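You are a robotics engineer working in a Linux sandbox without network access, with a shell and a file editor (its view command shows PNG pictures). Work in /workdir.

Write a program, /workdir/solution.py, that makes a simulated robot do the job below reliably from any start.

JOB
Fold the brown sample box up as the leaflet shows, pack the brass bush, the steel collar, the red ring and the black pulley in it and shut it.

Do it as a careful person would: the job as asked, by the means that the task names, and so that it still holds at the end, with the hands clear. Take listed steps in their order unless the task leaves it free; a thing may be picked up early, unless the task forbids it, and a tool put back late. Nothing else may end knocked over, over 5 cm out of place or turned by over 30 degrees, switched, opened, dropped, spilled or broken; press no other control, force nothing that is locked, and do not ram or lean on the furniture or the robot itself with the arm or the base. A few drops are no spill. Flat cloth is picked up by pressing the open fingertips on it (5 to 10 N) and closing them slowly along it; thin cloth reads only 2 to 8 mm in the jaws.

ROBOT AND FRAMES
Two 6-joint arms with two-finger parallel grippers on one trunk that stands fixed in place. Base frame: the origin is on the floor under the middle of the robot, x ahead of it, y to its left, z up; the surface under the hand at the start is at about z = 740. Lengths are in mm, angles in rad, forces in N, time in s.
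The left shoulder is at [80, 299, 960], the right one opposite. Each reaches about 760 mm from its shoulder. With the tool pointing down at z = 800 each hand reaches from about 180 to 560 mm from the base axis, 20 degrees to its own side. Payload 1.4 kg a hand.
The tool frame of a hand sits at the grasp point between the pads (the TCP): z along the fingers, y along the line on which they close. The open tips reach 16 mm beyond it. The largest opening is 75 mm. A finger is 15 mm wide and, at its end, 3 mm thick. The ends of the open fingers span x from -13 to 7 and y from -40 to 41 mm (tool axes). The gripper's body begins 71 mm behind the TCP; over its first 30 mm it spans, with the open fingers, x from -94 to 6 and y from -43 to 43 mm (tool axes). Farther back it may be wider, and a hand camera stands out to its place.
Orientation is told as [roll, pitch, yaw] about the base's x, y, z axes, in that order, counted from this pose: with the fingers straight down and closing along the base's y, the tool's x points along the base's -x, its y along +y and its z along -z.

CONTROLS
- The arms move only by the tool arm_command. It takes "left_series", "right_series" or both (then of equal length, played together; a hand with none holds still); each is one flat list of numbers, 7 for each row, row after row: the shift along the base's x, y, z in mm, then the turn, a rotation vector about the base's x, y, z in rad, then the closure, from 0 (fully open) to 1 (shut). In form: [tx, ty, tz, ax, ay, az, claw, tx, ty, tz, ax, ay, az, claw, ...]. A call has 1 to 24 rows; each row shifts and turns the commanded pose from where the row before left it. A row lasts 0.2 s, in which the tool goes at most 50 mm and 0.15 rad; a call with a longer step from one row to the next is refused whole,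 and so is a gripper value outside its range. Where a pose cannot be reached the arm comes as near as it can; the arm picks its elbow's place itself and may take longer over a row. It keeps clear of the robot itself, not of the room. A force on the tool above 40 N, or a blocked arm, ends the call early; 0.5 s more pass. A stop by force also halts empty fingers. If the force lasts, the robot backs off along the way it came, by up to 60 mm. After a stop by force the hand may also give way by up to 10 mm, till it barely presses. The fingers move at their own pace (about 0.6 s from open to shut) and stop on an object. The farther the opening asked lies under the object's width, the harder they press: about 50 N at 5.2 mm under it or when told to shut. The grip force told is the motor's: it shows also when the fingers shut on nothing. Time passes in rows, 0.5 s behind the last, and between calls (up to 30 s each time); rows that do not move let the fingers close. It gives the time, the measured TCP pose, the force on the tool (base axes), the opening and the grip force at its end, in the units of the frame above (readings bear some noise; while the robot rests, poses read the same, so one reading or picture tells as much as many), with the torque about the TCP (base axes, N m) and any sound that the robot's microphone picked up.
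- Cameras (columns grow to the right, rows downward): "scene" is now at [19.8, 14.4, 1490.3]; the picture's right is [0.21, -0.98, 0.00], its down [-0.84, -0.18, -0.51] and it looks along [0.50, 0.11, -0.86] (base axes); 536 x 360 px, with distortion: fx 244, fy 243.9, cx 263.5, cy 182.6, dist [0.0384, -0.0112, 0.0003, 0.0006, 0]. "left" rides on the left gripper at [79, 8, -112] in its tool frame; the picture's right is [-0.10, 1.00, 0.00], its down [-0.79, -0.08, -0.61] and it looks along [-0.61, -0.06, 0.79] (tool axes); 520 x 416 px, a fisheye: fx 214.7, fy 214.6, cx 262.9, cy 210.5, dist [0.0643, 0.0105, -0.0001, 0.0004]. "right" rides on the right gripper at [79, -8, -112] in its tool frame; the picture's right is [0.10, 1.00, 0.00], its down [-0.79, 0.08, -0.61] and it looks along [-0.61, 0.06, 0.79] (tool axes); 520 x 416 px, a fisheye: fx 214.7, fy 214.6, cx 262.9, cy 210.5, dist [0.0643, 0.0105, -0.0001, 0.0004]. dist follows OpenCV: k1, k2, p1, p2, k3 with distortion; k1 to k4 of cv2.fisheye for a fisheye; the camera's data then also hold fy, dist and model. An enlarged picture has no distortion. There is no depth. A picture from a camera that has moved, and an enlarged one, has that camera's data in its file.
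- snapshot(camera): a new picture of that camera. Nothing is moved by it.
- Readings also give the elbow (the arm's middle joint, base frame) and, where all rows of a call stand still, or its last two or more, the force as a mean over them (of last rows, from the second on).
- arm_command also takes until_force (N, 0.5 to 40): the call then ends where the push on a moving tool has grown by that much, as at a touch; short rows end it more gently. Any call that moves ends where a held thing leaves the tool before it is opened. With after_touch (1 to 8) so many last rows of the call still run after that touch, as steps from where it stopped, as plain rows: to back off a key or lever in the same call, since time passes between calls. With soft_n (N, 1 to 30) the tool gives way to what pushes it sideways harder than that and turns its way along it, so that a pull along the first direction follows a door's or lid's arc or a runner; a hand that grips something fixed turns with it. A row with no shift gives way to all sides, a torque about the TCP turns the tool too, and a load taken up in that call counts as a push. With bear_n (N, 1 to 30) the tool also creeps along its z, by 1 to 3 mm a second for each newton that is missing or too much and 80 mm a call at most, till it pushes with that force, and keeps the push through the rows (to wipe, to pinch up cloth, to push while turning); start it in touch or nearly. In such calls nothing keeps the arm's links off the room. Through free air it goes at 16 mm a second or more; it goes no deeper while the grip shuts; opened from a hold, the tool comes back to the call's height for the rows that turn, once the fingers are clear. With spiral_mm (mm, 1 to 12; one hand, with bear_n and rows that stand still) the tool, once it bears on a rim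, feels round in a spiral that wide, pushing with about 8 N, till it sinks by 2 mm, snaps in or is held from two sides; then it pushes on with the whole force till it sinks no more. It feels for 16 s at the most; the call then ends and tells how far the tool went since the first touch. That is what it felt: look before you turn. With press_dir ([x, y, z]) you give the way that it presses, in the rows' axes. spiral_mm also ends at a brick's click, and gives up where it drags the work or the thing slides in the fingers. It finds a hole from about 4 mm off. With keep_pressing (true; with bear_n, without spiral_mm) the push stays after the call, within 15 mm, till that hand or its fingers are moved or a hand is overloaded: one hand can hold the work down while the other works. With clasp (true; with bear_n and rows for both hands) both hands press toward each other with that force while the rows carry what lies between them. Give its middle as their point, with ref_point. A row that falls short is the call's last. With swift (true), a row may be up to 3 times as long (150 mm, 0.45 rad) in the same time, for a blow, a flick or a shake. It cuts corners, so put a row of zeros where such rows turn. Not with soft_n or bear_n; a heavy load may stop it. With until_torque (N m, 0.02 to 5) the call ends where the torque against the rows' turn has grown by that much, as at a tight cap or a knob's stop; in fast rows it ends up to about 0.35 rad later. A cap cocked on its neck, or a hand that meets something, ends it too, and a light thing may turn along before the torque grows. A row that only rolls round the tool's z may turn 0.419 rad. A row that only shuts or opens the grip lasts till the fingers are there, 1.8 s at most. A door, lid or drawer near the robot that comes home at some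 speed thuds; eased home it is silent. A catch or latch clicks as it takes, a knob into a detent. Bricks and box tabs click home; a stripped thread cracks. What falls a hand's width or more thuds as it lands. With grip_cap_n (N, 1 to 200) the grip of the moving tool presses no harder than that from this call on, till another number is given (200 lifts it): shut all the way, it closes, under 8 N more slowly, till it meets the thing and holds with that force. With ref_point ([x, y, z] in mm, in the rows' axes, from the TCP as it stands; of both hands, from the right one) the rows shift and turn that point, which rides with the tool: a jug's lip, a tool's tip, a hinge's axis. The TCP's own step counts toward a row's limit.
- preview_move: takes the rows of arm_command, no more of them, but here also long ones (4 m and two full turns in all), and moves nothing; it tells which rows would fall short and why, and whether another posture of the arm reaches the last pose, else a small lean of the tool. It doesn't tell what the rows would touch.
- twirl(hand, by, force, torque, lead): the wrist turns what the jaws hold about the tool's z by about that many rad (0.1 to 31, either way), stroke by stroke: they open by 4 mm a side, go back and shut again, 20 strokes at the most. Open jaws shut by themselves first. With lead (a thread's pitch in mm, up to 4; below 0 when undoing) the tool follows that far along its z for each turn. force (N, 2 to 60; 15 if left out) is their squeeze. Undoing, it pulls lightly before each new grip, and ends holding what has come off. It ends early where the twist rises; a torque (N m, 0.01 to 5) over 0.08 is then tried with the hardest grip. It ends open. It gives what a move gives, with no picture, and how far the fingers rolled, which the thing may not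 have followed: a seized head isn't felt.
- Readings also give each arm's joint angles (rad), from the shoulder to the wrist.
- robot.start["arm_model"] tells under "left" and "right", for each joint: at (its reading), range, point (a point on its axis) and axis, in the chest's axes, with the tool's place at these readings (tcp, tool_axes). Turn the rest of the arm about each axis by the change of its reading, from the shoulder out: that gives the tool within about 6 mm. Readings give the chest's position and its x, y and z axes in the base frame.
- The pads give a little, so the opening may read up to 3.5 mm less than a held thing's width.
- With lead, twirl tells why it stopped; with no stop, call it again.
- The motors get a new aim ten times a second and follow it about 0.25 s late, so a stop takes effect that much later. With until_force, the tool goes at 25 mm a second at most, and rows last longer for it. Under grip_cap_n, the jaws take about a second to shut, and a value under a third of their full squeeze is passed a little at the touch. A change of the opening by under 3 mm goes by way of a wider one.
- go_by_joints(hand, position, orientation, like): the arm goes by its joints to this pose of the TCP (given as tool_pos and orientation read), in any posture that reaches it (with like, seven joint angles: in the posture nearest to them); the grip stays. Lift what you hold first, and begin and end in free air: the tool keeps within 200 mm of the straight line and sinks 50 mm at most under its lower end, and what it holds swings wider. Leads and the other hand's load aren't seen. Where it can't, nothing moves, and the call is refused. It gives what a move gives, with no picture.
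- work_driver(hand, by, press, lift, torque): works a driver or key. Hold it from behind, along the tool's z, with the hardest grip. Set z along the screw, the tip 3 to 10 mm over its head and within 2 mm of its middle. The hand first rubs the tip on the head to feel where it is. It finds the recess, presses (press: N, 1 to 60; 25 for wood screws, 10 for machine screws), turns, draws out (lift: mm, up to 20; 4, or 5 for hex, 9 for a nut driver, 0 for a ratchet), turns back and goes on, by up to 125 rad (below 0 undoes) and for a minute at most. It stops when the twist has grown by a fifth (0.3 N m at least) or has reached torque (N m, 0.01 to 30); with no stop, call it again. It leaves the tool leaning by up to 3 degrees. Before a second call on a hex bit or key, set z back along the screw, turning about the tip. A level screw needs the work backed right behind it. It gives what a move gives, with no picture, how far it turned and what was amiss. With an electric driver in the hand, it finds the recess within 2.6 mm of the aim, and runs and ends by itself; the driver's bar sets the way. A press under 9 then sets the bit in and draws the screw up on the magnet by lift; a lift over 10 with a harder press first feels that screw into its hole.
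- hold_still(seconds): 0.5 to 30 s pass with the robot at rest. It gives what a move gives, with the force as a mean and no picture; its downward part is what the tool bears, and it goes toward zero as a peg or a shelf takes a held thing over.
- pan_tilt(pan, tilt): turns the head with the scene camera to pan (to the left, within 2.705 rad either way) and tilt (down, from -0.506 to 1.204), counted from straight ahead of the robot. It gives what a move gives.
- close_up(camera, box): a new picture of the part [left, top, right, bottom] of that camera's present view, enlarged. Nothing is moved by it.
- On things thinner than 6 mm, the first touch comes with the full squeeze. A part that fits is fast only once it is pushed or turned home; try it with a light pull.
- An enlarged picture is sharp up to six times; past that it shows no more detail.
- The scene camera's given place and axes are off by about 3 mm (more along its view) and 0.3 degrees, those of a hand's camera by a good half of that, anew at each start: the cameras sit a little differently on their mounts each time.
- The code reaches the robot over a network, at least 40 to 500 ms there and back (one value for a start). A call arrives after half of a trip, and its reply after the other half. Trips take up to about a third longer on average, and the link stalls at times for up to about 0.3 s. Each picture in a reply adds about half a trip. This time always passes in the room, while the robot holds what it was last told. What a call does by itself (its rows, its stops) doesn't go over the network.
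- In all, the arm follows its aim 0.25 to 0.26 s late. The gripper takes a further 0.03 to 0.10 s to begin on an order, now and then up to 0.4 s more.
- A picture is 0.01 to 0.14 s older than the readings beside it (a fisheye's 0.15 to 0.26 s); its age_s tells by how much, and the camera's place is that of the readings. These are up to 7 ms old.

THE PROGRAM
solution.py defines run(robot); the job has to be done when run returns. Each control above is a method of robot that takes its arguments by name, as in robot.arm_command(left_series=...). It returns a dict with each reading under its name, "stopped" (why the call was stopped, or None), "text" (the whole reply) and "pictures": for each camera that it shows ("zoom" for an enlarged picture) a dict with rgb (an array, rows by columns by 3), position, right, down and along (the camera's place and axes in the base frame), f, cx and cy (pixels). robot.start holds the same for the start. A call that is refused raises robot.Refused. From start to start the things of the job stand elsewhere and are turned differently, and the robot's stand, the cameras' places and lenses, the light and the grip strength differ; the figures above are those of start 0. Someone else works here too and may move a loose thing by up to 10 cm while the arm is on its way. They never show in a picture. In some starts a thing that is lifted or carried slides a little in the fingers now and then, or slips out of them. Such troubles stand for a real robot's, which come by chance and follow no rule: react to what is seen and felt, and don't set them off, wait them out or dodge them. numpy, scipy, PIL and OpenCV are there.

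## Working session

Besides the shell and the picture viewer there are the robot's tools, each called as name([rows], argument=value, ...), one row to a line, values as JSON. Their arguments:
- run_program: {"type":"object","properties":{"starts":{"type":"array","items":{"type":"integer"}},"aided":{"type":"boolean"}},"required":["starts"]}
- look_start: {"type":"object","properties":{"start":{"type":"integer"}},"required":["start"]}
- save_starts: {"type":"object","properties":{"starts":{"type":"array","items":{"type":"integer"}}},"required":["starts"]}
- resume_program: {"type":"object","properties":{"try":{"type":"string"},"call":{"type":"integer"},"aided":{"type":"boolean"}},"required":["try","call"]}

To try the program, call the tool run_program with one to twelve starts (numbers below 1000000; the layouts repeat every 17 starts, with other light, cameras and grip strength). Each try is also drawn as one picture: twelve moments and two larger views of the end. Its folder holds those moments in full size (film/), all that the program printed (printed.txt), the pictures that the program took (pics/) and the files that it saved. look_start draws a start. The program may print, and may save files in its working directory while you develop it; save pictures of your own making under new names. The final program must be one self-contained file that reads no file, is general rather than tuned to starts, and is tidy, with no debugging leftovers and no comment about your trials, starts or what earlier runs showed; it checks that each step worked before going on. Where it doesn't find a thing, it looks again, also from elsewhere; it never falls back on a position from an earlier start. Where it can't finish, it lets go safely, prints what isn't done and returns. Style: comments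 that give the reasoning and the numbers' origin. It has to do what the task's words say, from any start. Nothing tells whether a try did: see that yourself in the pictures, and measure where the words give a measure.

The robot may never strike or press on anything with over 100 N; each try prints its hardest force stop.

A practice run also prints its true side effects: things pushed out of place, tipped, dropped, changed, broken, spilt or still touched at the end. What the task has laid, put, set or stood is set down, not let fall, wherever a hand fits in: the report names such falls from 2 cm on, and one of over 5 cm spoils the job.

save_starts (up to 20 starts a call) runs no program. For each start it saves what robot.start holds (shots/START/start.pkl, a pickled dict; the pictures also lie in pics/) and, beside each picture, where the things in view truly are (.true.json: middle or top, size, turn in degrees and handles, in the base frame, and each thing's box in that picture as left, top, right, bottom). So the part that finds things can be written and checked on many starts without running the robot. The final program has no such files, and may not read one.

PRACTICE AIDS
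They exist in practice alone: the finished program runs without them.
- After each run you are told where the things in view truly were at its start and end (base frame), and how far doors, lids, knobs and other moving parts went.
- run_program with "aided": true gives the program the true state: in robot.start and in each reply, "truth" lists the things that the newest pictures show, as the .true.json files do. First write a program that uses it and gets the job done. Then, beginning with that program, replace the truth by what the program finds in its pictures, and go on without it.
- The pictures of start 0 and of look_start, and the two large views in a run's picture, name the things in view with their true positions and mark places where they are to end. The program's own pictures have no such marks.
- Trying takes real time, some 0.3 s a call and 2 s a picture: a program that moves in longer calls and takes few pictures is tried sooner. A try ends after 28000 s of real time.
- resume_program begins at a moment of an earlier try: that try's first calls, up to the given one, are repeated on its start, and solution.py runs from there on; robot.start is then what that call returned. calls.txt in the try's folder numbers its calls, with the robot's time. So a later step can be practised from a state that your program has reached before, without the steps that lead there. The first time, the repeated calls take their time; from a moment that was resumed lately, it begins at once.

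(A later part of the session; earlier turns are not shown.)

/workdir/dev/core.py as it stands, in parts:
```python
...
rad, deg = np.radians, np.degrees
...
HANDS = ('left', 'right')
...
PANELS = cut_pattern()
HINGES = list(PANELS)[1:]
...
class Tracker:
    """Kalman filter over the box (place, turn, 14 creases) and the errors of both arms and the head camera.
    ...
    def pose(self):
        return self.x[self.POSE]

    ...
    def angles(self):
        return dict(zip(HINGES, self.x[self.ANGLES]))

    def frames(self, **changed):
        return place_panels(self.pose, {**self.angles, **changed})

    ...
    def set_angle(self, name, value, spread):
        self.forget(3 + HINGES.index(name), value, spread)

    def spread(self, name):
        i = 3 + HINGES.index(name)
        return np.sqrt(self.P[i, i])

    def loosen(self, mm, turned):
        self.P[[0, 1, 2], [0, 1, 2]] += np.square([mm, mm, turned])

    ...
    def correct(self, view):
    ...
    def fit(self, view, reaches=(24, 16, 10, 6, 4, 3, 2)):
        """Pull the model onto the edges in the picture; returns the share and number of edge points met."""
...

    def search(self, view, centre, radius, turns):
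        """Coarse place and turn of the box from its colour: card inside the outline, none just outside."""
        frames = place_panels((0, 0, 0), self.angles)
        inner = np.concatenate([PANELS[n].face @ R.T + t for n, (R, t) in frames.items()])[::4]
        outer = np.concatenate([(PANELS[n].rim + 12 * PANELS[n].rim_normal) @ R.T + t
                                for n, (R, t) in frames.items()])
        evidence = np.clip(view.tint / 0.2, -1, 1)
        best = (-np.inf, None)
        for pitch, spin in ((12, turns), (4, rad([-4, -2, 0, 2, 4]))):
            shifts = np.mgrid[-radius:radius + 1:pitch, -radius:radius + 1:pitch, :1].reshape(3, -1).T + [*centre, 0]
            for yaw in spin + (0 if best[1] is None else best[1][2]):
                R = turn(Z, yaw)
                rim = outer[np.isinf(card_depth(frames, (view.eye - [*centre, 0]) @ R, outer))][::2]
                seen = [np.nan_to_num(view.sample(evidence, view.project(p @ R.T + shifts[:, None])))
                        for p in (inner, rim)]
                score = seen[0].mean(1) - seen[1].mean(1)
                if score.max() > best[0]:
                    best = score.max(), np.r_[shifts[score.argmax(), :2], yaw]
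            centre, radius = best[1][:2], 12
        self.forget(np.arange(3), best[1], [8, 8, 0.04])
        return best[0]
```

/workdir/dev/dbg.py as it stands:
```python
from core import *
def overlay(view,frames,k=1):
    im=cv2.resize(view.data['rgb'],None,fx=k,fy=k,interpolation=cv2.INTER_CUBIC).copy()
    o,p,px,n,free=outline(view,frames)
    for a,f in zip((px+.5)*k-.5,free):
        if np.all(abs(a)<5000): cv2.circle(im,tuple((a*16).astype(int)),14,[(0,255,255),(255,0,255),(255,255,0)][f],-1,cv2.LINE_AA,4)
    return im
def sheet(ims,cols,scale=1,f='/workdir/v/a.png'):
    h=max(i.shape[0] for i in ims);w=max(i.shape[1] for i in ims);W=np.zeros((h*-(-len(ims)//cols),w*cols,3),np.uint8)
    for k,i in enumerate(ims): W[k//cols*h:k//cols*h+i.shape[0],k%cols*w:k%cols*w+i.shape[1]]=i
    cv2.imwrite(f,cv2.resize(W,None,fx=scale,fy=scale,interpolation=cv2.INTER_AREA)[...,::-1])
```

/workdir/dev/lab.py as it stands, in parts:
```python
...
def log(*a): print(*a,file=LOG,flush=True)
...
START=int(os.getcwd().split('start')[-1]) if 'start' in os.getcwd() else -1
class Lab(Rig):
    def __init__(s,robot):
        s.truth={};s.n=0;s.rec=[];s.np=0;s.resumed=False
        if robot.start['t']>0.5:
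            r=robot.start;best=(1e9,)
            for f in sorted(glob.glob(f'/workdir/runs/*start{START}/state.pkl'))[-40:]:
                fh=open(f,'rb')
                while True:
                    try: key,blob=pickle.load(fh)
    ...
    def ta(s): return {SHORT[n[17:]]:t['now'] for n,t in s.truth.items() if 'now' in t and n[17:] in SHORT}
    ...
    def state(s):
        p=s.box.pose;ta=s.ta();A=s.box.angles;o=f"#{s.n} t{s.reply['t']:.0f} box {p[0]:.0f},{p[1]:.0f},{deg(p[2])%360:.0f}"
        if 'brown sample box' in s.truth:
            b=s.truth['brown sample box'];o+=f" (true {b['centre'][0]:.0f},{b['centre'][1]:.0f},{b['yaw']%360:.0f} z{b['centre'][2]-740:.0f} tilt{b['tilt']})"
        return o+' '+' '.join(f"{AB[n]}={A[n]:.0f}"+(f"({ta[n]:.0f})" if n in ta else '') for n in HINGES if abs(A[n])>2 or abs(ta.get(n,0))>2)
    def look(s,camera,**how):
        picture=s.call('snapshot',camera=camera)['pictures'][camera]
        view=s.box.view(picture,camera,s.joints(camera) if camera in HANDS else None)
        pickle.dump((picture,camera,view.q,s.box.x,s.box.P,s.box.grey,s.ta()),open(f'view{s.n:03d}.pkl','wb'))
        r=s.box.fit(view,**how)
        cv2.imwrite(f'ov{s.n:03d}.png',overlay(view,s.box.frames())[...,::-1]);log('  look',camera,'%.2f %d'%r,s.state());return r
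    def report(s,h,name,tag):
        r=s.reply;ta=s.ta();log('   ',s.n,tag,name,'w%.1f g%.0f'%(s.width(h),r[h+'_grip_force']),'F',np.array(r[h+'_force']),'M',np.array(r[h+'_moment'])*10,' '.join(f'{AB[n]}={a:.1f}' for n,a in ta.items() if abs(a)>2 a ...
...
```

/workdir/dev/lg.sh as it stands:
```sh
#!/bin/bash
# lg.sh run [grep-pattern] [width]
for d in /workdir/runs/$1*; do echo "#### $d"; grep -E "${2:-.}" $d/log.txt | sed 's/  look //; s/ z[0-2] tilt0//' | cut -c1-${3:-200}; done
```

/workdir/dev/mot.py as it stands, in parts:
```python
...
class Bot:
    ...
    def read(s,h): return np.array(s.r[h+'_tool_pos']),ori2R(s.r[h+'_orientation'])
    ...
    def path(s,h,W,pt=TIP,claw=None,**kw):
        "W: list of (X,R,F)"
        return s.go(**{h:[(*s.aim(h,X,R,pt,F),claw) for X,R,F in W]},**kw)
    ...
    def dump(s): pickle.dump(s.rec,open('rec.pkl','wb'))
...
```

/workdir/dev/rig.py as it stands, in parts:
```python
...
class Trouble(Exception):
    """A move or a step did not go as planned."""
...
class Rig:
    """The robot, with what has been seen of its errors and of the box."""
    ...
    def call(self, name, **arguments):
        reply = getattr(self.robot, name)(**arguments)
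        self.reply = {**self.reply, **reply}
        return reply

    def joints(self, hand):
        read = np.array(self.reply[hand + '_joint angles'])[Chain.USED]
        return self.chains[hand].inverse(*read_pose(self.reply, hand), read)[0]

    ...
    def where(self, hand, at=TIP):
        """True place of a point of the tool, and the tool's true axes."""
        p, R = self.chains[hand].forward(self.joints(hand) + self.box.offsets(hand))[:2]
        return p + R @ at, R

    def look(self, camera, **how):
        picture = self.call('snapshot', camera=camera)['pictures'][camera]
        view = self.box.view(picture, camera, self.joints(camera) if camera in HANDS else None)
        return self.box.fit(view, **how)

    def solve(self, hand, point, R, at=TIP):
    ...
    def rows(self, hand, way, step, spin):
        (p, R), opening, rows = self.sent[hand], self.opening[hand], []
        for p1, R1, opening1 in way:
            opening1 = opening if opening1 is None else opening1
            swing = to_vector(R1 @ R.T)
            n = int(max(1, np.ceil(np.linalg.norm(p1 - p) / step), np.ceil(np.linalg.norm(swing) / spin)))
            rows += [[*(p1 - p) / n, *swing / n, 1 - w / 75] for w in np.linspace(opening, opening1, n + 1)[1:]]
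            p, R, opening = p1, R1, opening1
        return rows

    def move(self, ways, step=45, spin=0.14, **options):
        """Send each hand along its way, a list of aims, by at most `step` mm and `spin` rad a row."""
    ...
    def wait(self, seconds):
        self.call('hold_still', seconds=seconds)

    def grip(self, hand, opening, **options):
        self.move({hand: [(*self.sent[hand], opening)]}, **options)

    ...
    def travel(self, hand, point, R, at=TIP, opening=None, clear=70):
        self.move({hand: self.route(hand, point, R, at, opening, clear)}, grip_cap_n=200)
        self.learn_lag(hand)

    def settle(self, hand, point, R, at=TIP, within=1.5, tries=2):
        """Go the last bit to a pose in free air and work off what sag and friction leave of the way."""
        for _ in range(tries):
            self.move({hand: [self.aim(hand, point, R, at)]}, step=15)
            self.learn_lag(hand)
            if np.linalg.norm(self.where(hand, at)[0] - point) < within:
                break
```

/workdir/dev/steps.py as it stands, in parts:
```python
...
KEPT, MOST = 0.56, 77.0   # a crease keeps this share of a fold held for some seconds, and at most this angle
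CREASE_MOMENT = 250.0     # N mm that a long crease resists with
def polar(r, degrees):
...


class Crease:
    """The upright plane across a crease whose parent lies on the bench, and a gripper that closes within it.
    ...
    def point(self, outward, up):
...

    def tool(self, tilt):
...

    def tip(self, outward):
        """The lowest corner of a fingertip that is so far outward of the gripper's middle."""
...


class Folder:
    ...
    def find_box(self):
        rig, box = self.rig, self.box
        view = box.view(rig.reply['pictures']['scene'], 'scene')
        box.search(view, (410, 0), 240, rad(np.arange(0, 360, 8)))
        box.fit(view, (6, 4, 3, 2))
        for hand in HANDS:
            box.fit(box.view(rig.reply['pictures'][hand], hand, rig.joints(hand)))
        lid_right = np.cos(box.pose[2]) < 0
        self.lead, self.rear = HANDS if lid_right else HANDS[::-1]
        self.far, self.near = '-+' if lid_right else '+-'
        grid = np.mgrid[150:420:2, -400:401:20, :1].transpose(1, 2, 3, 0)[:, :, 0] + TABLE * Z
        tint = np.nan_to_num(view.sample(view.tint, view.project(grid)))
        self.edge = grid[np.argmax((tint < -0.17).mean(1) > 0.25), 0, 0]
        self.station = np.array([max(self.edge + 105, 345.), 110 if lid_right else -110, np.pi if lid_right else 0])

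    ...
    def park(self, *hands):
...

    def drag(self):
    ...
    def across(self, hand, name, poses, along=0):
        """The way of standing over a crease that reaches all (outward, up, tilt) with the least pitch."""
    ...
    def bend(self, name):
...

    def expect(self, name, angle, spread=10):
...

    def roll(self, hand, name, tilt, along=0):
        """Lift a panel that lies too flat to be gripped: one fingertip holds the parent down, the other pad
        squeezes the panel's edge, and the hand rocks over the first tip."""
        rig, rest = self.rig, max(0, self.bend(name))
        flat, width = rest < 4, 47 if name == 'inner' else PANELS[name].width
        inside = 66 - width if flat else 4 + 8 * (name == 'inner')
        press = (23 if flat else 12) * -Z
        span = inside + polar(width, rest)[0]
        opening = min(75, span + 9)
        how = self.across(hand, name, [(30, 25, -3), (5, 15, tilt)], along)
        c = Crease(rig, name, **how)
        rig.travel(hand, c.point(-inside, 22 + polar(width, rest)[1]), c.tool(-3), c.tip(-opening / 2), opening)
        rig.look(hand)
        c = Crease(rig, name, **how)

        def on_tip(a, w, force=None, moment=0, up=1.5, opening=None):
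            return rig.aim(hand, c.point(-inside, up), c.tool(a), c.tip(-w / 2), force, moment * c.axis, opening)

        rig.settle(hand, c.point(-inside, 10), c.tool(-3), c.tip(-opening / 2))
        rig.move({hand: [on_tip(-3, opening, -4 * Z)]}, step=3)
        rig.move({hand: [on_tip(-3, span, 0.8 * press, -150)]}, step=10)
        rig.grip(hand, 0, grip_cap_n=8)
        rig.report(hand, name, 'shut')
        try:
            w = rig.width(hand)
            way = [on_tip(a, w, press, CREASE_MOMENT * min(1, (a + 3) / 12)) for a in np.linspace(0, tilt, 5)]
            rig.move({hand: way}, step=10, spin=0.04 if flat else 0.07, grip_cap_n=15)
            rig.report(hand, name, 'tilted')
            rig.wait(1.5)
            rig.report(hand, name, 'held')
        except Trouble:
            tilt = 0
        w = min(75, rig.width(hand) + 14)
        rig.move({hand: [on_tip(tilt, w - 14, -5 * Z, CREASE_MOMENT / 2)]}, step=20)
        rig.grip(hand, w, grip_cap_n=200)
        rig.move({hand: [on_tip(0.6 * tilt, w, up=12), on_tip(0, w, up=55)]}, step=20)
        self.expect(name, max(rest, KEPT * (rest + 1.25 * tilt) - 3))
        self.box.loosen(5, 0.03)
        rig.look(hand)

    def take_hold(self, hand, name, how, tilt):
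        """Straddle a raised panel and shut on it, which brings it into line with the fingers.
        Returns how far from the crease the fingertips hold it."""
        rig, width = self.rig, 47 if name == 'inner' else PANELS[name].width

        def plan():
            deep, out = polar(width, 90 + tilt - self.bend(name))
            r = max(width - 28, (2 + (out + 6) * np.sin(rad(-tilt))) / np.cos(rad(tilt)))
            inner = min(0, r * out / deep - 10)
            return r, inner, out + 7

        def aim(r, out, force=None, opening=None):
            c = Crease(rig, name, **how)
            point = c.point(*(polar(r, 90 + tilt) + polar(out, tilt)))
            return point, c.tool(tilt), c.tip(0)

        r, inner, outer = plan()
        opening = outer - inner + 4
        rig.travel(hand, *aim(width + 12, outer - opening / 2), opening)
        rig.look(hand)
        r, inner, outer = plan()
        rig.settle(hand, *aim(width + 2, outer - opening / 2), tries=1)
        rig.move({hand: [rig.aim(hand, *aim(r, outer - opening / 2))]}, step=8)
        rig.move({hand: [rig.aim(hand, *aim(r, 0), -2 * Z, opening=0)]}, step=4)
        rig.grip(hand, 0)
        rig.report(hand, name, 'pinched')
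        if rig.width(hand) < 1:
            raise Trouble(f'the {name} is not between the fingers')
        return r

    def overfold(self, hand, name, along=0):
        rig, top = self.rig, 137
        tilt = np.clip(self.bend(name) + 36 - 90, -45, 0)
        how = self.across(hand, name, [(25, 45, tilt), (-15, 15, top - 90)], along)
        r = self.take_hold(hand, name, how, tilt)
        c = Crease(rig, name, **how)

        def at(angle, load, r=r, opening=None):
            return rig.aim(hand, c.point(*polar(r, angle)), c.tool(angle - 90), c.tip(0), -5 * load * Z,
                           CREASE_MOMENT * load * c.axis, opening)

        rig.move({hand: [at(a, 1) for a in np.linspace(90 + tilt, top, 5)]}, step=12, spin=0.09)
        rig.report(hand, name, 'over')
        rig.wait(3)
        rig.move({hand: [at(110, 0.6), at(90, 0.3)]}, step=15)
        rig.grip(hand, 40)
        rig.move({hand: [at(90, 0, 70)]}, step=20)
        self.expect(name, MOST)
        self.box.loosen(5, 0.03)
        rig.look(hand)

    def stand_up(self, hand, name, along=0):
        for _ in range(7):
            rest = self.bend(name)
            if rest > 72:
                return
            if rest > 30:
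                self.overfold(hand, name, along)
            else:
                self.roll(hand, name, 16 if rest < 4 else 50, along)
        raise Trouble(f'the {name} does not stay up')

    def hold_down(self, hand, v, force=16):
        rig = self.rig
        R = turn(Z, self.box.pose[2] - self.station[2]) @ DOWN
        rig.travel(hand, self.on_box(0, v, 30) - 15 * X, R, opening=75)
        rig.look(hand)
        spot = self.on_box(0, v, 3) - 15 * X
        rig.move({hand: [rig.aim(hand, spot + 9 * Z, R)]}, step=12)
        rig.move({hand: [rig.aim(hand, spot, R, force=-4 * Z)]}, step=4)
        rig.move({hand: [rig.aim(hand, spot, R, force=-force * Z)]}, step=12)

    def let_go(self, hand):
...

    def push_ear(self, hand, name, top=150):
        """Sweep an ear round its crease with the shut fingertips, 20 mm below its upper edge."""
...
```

View /workdir/v/a.png

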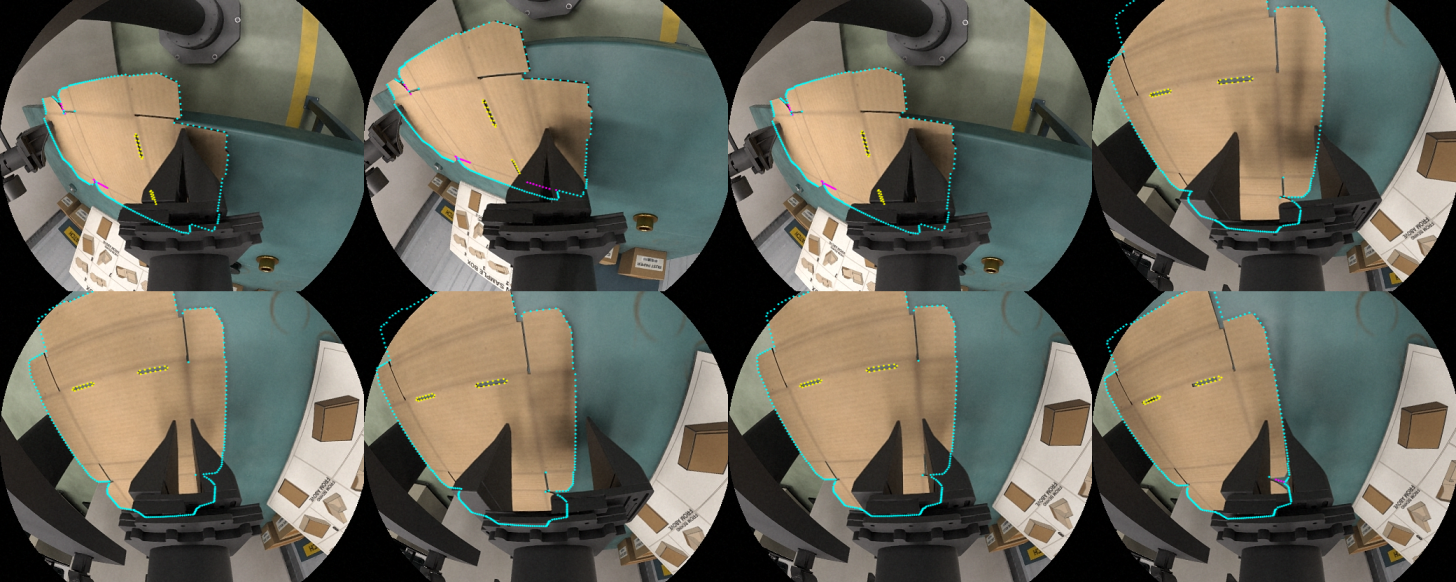

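```bash
cd /workdir; python3 - <<'E'
s=open('dev/core.py').read()
s=s.replace('''    def search(self, view, centre, radius, turns):''','''    def follow(self, view):
        """Fit a picture; where that goes badly, try again with more doubt about the creases and the place.
        A fit that stays bad is not believed. Returns whether the box was recognised."""
        x0, P0, best = self.x, self.P, (0, self.x, self.P)
        for doubt, radius in ((0, 0), (1, 0), (1, 48), (1, 132)):
            self.x, self.P = x0.copy(), P0.copy()
            self.loosen(12 * doubt, 0.06 * doubt)
            for name in HINGES:
                if doubt and self.spread(name) > 3:
                    self.set_angle(name, self.angles[name], 25)
            if radius:
                self.correct(view)
                self.search(view, self.pose[:2], radius, self.pose[2] + rad(np.arange(-4, 5) * radius / 22))
            share, count = self.fit(view)
            if count > 30 and share > best[0] + 0.02:
                best = share, self.x, self.P
            if best[0] > 0.93:
                break
        self.x, self.P = best[1:] if best[0] > 0.8 else (x0, P0)
        self.correct(view)
        self.share = best[0], count, doubt + radius
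        return best[0] > 0.8

    def search(self, view, centre, radius, turns):''')
open('dev/core.py','w').write(s)

s=open('dev/rig.py').read()
s=s.replace('''    def look(self, camera, **how):
        picture = self.call('snapshot', camera=camera)['pictures'][camera]
        view = self.box.view(picture, camera, self.joints(camera) if camera in HANDS else None)
        return self.box.fit(view, **how)
''','''    def picture(self, camera):
        picture = self.call('snapshot', camera=camera)['pictures'][camera]
        return self.box.view(picture, camera, self.joints(camera) if camera in HANDS else None)

    def look(self, camera):
        """Bring the box up to date from a new picture; the head camera helps where a hand's has lost it."""
        for eye in (camera, 'scene', camera):
            if self.box.follow(self.picture(eye)) and eye == camera:
                return
        raise Trouble('the box is not recognised')
''')
s=s.replace('''            rows += [[*(p1 - p) / n, *swing / n, 1 - w / 75] for w in np.linspace(opening, opening1, n + 1)[1:]]
''','''            # The fingers open in step with the way, but shut in one go: only that gives their full squeeze.
            first = min(opening1, max(opening, self.width(hand))) if opening1 > opening else opening1
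            rows += [[*(p1 - p) / n, *swing / n, 1 - w / 75] for w in np.linspace(first, opening1, n + 1)[1:]]
''')
open('dev/rig.py','w').write(s)

s=open('dev/lab.py').read()
a=s.index('    def look(s,camera');b=s.index('    def report(')
s=s[:a]+'''    def picture(s,camera):
        view=Rig.picture(s,camera)
        pickle.dump((view.data,camera,view.q,s.box.x,s.box.P,s.box.grey,s.ta()),open(f'view{s.n:03d}.pkl','wb'))
        CUR[0]=s;return view
'''+s[b:]
s=s.replace('class Lab(Rig):','''CUR=[None];_follow=Tracker.follow
def follow(box,view):
    r=_follow(box,view);s=CUR[0]
    if s: cv2.imwrite(f'ov{s.n:03d}.png',overlay(view,box.frames())[...,::-1]);log('  look',view.camera,'%.2f %d d%d'%box.share,s.state())
    return r
Tracker.follow=follow
class Lab(Rig):''')
open('dev/lab.py','w').write(s)

s=open('dev/steps.py').read()
s=s.replace("max(self.edge + 105, 345.)","max(self.edge + 95, 385.)")
a=s.index('    def roll(self');b=s.index('    def take_hold(')
s=s[:a]+'''    def roll(self, hand, name, tilt, along=0):
        """Fold a panel up with one hand: one fingertip holds the parent down, the other pad squeezes the
        panel's edge, and the hand rocks over the first tip. A panel that already stands up some way slips
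        into line with the fingers on the way, and so ends at 90 degrees plus the tilt."""
        rig, rest = self.rig, max(0, self.bend(name))
        flat, width = rest < 4, 47 if name == 'inner' else PANELS[name].width
        inside = min(66 - width, 22)
        out, high = polar(width, rest)
        opening = min(75, inside + out + 10)

        def squeezed(a):
            """Opening and fold at a tilt: the edge sticks to the pad until it meets it at some 60 degrees."""
            sine = (inside * np.sin(rad(a)) + high + 3) / width
            meets = np.arcsin(sine) if sine < 0.87 else np.pi / 2
            return inside * np.cos(rad(a)) + width * np.cos(meets), a + deg(meets)

        how = self.across(hand, name, [(15, high + 22, -3), (15, 0, -3), (-10, 10, tilt)], along)
        c = Crease(rig, name, **how)
        rig.travel(hand, c.point(-inside, high + 22), c.tool(-3), c.tip(-opening / 2), opening)
        rig.look(hand)
        c = Crease(rig, name, **how)

        def on_tip(a, w, press=0, moment=0, up=1.5, opening=None):
            return rig.aim(hand, c.point(-inside, up), c.tool(a), c.tip(-w / 2), -press * Z, moment * c.axis, opening)

        rig.settle(hand, c.point(-inside, 10), c.tool(-3), c.tip(-opening / 2))
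        rig.move({hand: [on_tip(-3, opening, 4, -100)]}, step=3)
        rig.move({hand: [on_tip(-3, inside + out, 14, -450 * flat - 100)]}, step=10)
        rig.grip(hand, 0, grip_cap_n=10)
        rig.report(hand, name, 'shut')
        press, reached = 23 if flat else 19, tilt
        try:
            way = [on_tip(-3, squeezed(-3)[0], press, -450 * flat)]
            way += [on_tip(a, squeezed(a)[0], press, CREASE_MOMENT) for a in np.linspace(0, tilt, 7)[1:]]
            rig.move({hand: way}, step=10, spin=0.04 if flat else 0.08, grip_cap_n=15 if flat else 12)
            rig.report(hand, name, 'tilted')
            rig.wait(2.5)
            rig.report(hand, name, 'held')
        except Trouble:
            reached = deg(np.arcsin(rig.where(hand)[1][:, 2] @ c.out))
        rig.move({hand: [on_tip(reached, rig.width(hand), 6, CREASE_MOMENT / 2)]}, step=20)
        rig.move({hand: [on_tip(0.8 * reached, opening, 3, opening=opening), on_tip(0.3 * reached, opening, up=12),
                         on_tip(0, opening, up=60)]}, step=20, grip_cap_n=200)
        self.expect(name, np.clip(KEPT * squeezed(reached)[1] - 4, rest, MOST))
        self.box.loosen(5, 0.03)
        rig.look(hand)

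'''+s[b:]
a=s.index('    def overfold(self');b=s.index('    def hold_down(')
s=s[:a]+'''    def stand_up(self, hand, name, along=0):
        for _ in range(8):
            rest = self.bend(name)
            if rest > 71:
                return
            self.roll(hand, name, 16 if rest < 4 else 48, along)
        raise Trouble(f'the {name} does not stay up')

'''+s[b:]
open('dev/steps.py','w').write(s)
E
cat > solution.py <<'E'
import sys
sys.path.insert(0,'/workdir/dev')
from lab import *
from steps import *
@guarded
def run(g,j):
    j.find_box();log('edge',j.edge,g.state());j.drag();j.park(j.rear);g.look('scene');log('== dragged',g.state())
    for k in (j.far,j.near): j.stand_up(j.lead,'side'+k,25);log('== side',g.state())
    j.hold_down(j.rear,110)
    for k in (j.far,j.near): j.push_ear(j.lead,'front ear'+k);log('== ear',g.state())
    j.let_go(j.rear);j.hold_down(j.rear,250)
    for k in (j.far,j.near): j.push_ear(j.lead,'back ear'+k);log('== ear',g.state())
E
```

```text
(no output)
```

run_program(starts=[0,11,9], aided=true)

```text
start 0: the program ran to its end; ended at 184 s after 89 calls; force stops 1, the hardest at 40 N; side effects: sample box right side is still touched; picture: runs/030_start0/film.png
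truly, at the start (base frame, mm): brown sample box middle [463.0, 143.0, 741.0], turned 170.0 degrees; brass bush middle [308.0, 502.0, 750.0], turned 49.0 degrees; brown sample box inside top [463.0, 141.0, 743.0], turned 170.0 degrees; steel collar middle [524.0, -161.0, 748.0], turned 71.0 degrees; red ring middle [423.0, -233.0, 749.0], turned 56.0 degrees; black pulley middle [324.0, 431.0, 749.0], turned 2.0 degrees; brown sample box right lid wing middle [325.0, -35.0, 741.0], turned to 0.0 degrees (shut 90.0, open 0.0); brown sample box right front ear middle [367.0, 264.0, 741.0], turned to -0.0 degrees (shut 90.0, open 0.0); brown sample box right back ear middle [332.0, 64.0, 741.0], turned to 0.0 degrees (shut 90.0, open 0.0); brown sample box right side middle [349.0, 163.0, 741.0], turned to 0.0 degrees (shut 90.0, open 0.0); brown sample box lid middle [429.0, -50.0, 741.0], turned to 0.0 degrees (shut 90.0, open 0.0); brown sample box lid flap middle [413.0, -140.0, 741.0], turned to 0.0 degrees (shut 90.0, open 0.0); brown sample box wall top middle [485.0, 269.0, 741.0], turned to -0.0 degrees (shut 90.0, open 0.0); brown sample box front wall middle [480.0, 242.0, 741.0], turned to -0.0 degrees (shut 90.0, open 0.0); brown sample box inner wall middle [490.0, 296.0, 741.0], turned to 0.0 degrees (shut 90.0, open 0.0); brown sample box back wall middle [446.0, 44.0, 741.0], turned to -0.0 degrees (shut 90.0, open 0.0)
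truly, at the end (base frame, mm): brown sample box middle [391.0, 107.0, 741.0], turned 179.0 degrees; brass bush middle [308.0, 502.0, 750.0], turned 49.0 degrees; brown sample box inside top [391.0, 105.0, 743.0], turned 179.0 degrees; steel collar middle [524.0, -161.0, 748.0], turned 71.0 degrees; red ring middle [423.0, -233.0, 749.0], turned 56.0 degrees; black pulley middle [324.0, 431.0, 749.0], turned 2.0 degrees; brown sample box right side middle [295.0, 108.0, 765.0], turned to 80.8 degrees (shut 90.0, open 0.0); brown sample box right front ear middle [296.0, 210.0, 765.0], turned to 0.3 degrees (shut 90.0, open 0.0); brown sample box front wall middle [391.0, 208.0, 742.0], turned to 0.5 degrees (shut 90.0, open 0.0); brown sample box right back ear middle [294.0, 7.0, 765.0], turned to 0.2 degrees (shut 90.0, open 0.0); brown sample box wall top middle [392.0, 235.0, 742.0], turned to -0.3 degrees (shut 90.0, open 0.0); brown sample box back wall middle [390.0, 6.0, 741.0], turned to 0.0 degrees (shut 90.0, open 0.0); brown sample box inner wall middle [392.0, 262.0, 742.0], turned to 0.2 degrees (shut 90.0, open 0.0); brown sample box left side middle [488.0, 106.0, 765.0], turned to 76.5 degrees (shut 90.0, open 0.0); brown sample box left front ear middle [489.0, 208.0, 765.0], turned to -0.5 degrees (shut 90.0, open 0.0); brown sample box right lid wing middle [284.0, -92.0, 742.0], turned to 0.2 degrees (shut 90.0, open 0.0)
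truly, parts that move: brown sample box right lid wing turns from 90 (shut) to 0 (open) degrees: 0 at the start, 0 to 0.2 on the way, 0.2 at the end; brown sample box right front ear turns from 90 (shut) to 0 (open) degrees: -0 at the start, -0 to 0.3 on the way, 0.3 at the end; brown sample box right back ear turns from 90 (shut) to 0 (open) degrees: 0 at the start, 0 to 0.2 on the way, 0.2 at the end; brown sample box right side turns from 90 (shut) to 0 (open) degrees: 0 at the start, 0 to 80.8 on the way, 80.8 at the end; brown sample box lid turns from 90 (shut) to 0 (open) degrees: 0 at the start, 0 to 0.1 on the way, 0 at the end; brown sample box lid flap turns from 90 (shut) to 0 (open) degrees: 0 at the start, 0 to 0.1 on the way, 0.1 at the end; brown sample box wall top turns from 90 (shut) to 0 (open) degrees: -0 at the start, -0.3 to -0 on the way, -0.3 at the end; brown sample box front wall turns from 90 (shut) to 0 (open) degrees: -0 at the start, -0 to 0.5 on the way, 0.5 at the end

start 11: the program ran to its end; ended at 270 s after 115 calls; force stops 0; side effects: sample box is still touched; sample box lid is still touched; picture: runs/030_start11/film.png
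truly, at the start (base frame, mm): brown sample box middle [439.0, -64.0, 741.0], turned 21.0 degrees; brass bush middle [475.0, 361.0, 750.0], turned -2.0 degrees; brown sample box inside top [438.0, -62.0, 743.0], turned 21.0 degrees; steel collar middle [533.0, -351.0, 748.0], turned -146.0 degrees; red ring middle [325.0, -337.0, 749.0], turned 52.0 degrees; black pulley middle [552.0, 215.0, 749.0], turned -129.0 degrees; brown sample box left side middle [331.0, -105.0, 741.0], turned to 0.0 degrees (shut 90.0, open 0.0); brown sample box left front ear middle [367.0, -201.0, 741.0], turned to -0.0 degrees (shut 90.0, open 0.0); brown sample box left back ear middle [296.0, -11.0, 741.0], turned to 0.0 degrees (shut 90.0, open 0.0); brown sample box front wall middle [474.0, -158.0, 741.0], turned to -0.0 degrees (shut 90.0, open 0.0); brown sample box wall top middle [484.0, -184.0, 741.0], turned to -0.0 degrees (shut 90.0, open 0.0); brown sample box inner wall middle [493.0, -209.0, 741.0], turned to 0.0 degrees (shut 90.0, open 0.0); brown sample box back wall middle [404.0, 30.0, 741.0], turned to -0.0 degrees (shut 90.0, open 0.0); brown sample box left lid wing middle [270.0, 86.0, 741.0], turned to 0.0 degrees (shut 90.0, open 0.0); brown sample box lid flap middle [338.0, 205.0, 741.0], turned to 0.0 degrees (shut 90.0, open 0.0); brown sample box right side middle [547.0, -23.0, 741.0], turned to 0.0 degrees (shut 90.0, open 0.0)
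truly, at the end (base frame, mm): brown sample box middle [384.0, -103.0, 741.0], turned -1.0 degrees; brass bush middle [475.0, 361.0, 750.0], turned -2.0 degrees; brown sample box inside top [384.0, -101.0, 743.0], turned -1.0 degrees; steel collar middle [533.0, -351.0, 748.0], turned -146.0 degrees; red ring middle [325.0, -337.0, 749.0], turned 52.0 degrees; black pulley middle [552.0, 215.0, 749.0], turned -129.0 degrees; brown sample box back wall middle [386.0, -2.0, 741.0], turned to 0.0 degrees (shut 90.0, open 0.0); brown sample box left front ear middle [286.0, -203.0, 765.0], turned to 0.7 degrees (shut 90.0, open 0.0); brown sample box left back ear middle [291.0, 0.0, 765.0], turned to -0.4 degrees (shut 90.0, open 0.0); brown sample box lid middle [389.0, 93.0, 741.0], turned to 0.0 degrees (shut 90.0, open 0.0); brown sample box right back ear middle [482.0, -5.0, 765.0], turned to -0.3 degrees (shut 90.0, open 0.0); brown sample box front wall middle [381.0, -204.0, 742.0], turned to -0.0 degrees (shut 90.0, open 0.0); brown sample box wall top middle [380.0, -231.0, 742.0], turned to 0.2 degrees (shut 90.0, open 0.0); brown sample box left side middle [288.0, -100.0, 765.0], turned to 80.4 degrees (shut 90.0, open 0.0); brown sample box left lid wing middle [284.0, 99.0, 742.0], turned to 0.4 degrees (shut 90.0, open 0.0); brown sample box inner wall middle [380.0, -258.0, 742.0], turned to 1.0 degrees (shut 90.0, open 0.0)
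truly, parts that move: brown sample box left side turns from 90 (shut) to 0 (open) degrees: 0 at the start, 0 to 140 on the way, 80.4 at the end; brown sample box left front ear turns from 90 (shut) to 0 (open) degrees: -0 at the start, -7.9 to 1.4 on the way, 0.7 at the end; brown sample box left back ear turns from 90 (shut) to 0 (open) degrees: 0 at the start, -8.2 to 0.4 on the way, -0.4 at the end; brown sample box front wall turns from 90 (shut) to 0 (open) degrees: -0 at the start, -0.5 to 0.6 on the way, -0 at the end; brown sample box wall top turns from 90 (shut) to 0 (open) degrees: -0 at the start, -0.2 to 0.2 on the way, 0.2 at the end; brown sample box inner wall turns from 90 (shut) to 0 (open) degrees: 0 at the start, 0 to 1 on the way, 1 at the end; brown sample box back wall turns from 90 (shut) to 0 (open) degrees: -0 at the start, -0 to 0.1 on the way, 0 at the end; brown sample box left lid wing turns from 90 (shut) to 0 (open) degrees: 0 at the start, 0 to 0.4 on the way, 0.4 at the end

start 9: the program ran to its end; ended at 132 s after 66 calls; force stops 0; side effects: sample box is still touched; sample box right side is still touched; picture: runs/030_start9/film.png
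truly, at the start (base frame, mm): brown sample box middle [445.0, 135.0, 741.0], turned 178.0 degrees; brass bush middle [498.0, 405.0, 750.0], turned -80.0 degrees; brown sample box inside top [445.0, 133.0, 743.0], turned 178.0 degrees; steel collar middle [605.0, -277.0, 748.0], turned -62.0 degrees; red ring middle [363.0, -305.0, 749.0], turned 108.0 degrees; black pulley middle [575.0, 349.0, 749.0], turned -104.0 degrees; brown sample box right lid wing middle [334.0, -62.0, 741.0], turned to 0.0 degrees (shut 90.0, open 0.0); brown sample box right back ear middle [327.0, 38.0, 741.0], turned to 0.0 degrees (shut 90.0, open 0.0); brown sample box lid middle [440.0, -61.0, 741.0], turned to 0.0 degrees (shut 90.0, open 0.0); brown sample box lid flap middle [437.0, -152.0, 741.0], turned to 0.0 degrees (shut 90.0, open 0.0); brown sample box back wall middle [442.0, 34.0, 741.0], turned to -0.0 degrees (shut 90.0, open 0.0); brown sample box right side middle [329.0, 138.0, 741.0], turned to 0.0 degrees (shut 90.0, open 0.0); brown sample box left lid wing middle [545.0, -67.0, 741.0], turned to 0.0 degrees (shut 90.0, open 0.0); brown sample box left back ear middle [558.0, 31.0, 741.0], turned to 0.0 degrees (shut 90.0, open 0.0); brown sample box inner wall middle [449.0, 290.0, 741.0], turned to 0.0 degrees (shut 90.0, open 0.0); brown sample box right front ear middle [332.0, 240.0, 741.0], turned to -0.0 degrees (shut 90.0, open 0.0)
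truly, at the end (base frame, mm): brown sample box middle [344.0, 105.0, 742.0], turned -177.0 degrees; brass bush middle [498.0, 405.0, 750.0], turned -80.0 degrees; brown sample box inside top [344.0, 103.0, 743.0], turned -177.0 degrees; steel collar middle [605.0, -277.0, 748.0], turned -62.0 degrees; red ring middle [363.0, -305.0, 749.0], turned 108.0 degrees; black pulley middle [575.0, 349.0, 749.0], turned -104.0 degrees; brown sample box right side middle [228.0, 98.0, 742.0], turned to 0.4 degrees (shut 90.0, open 0.0); brown sample box right front ear middle [222.0, 200.0, 742.0], turned to 0.2 degrees (shut 90.0, open 0.0); brown sample box right back ear middle [234.0, -2.0, 742.0], turned to 0.3 degrees (shut 90.0, open 0.0); brown sample box front wall middle [338.0, 205.0, 742.0], turned to 0.1 degrees (shut 90.0, open 0.0); brown sample box wall top middle [336.0, 233.0, 742.0], turned to -0.1 degrees (shut 90.0, open 0.0); brown sample box back wall middle [349.0, 4.0, 742.0], turned to 0.0 degrees (shut 90.0, open 0.0); brown sample box inner wall middle [335.0, 259.0, 742.0], turned to 0.1 degrees (shut 90.0, open 0.0); brown sample box left side middle [439.0, 110.0, 765.0], turned to 79.3 degrees (shut 90.0, open 0.0); brown sample box left front ear middle [434.0, 212.0, 765.0], turned to -0.4 degrees (shut 90.0, open 0.0); brown sample box right lid wing middle [250.0, -100.0, 742.0], turned to 0.2 degrees (shut 90.0, open 0.0)
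truly, parts that move: brown sample box right lid wing turns from 90 (shut) to 0 (open) degrees: 0 at the start, 0 to 0.2 on the way, 0.2 at the end; brown sample box right back ear turns from 90 (shut) to 0 (open) degrees: 0 at the start, 0 to 0.3 on the way, 0.3 at the end; brown sample box lid turns from 90 (shut) to 0 (open) degrees: 0 at the start, 0 to 0.1 on the way, 0 at the end; brown sample box lid flap turns from 90 (shut) to 0 (open) degrees: 0 at the start, 0 to 0.2 on the way, 0.1 at the end; brown sample box back wall turns from 90 (shut) to 0 (open) degrees: -0 at the start, -0.1 to 0.1 on the way, 0 at the end; brown sample box right side turns from 90 (shut) to 0 (open) degrees: 0 at the start, 0 to 0.8 on the way, 0.4 at the end; brown sample box left lid wing turns from 90 (shut) to 0 (open) degrees: 0 at the start, 0 to 0.3 on the way, 0.3 at the end; brown sample box left back ear turns from 90 (shut) to 0 (open) degrees: 0 at the start, -6.2 to 0 on the way, -0.4 at the end
```

```bash
cd /workdir; dev/lg.sh 030 . 170
```

```text
bash: dev/lg.sh: Permission denied
```

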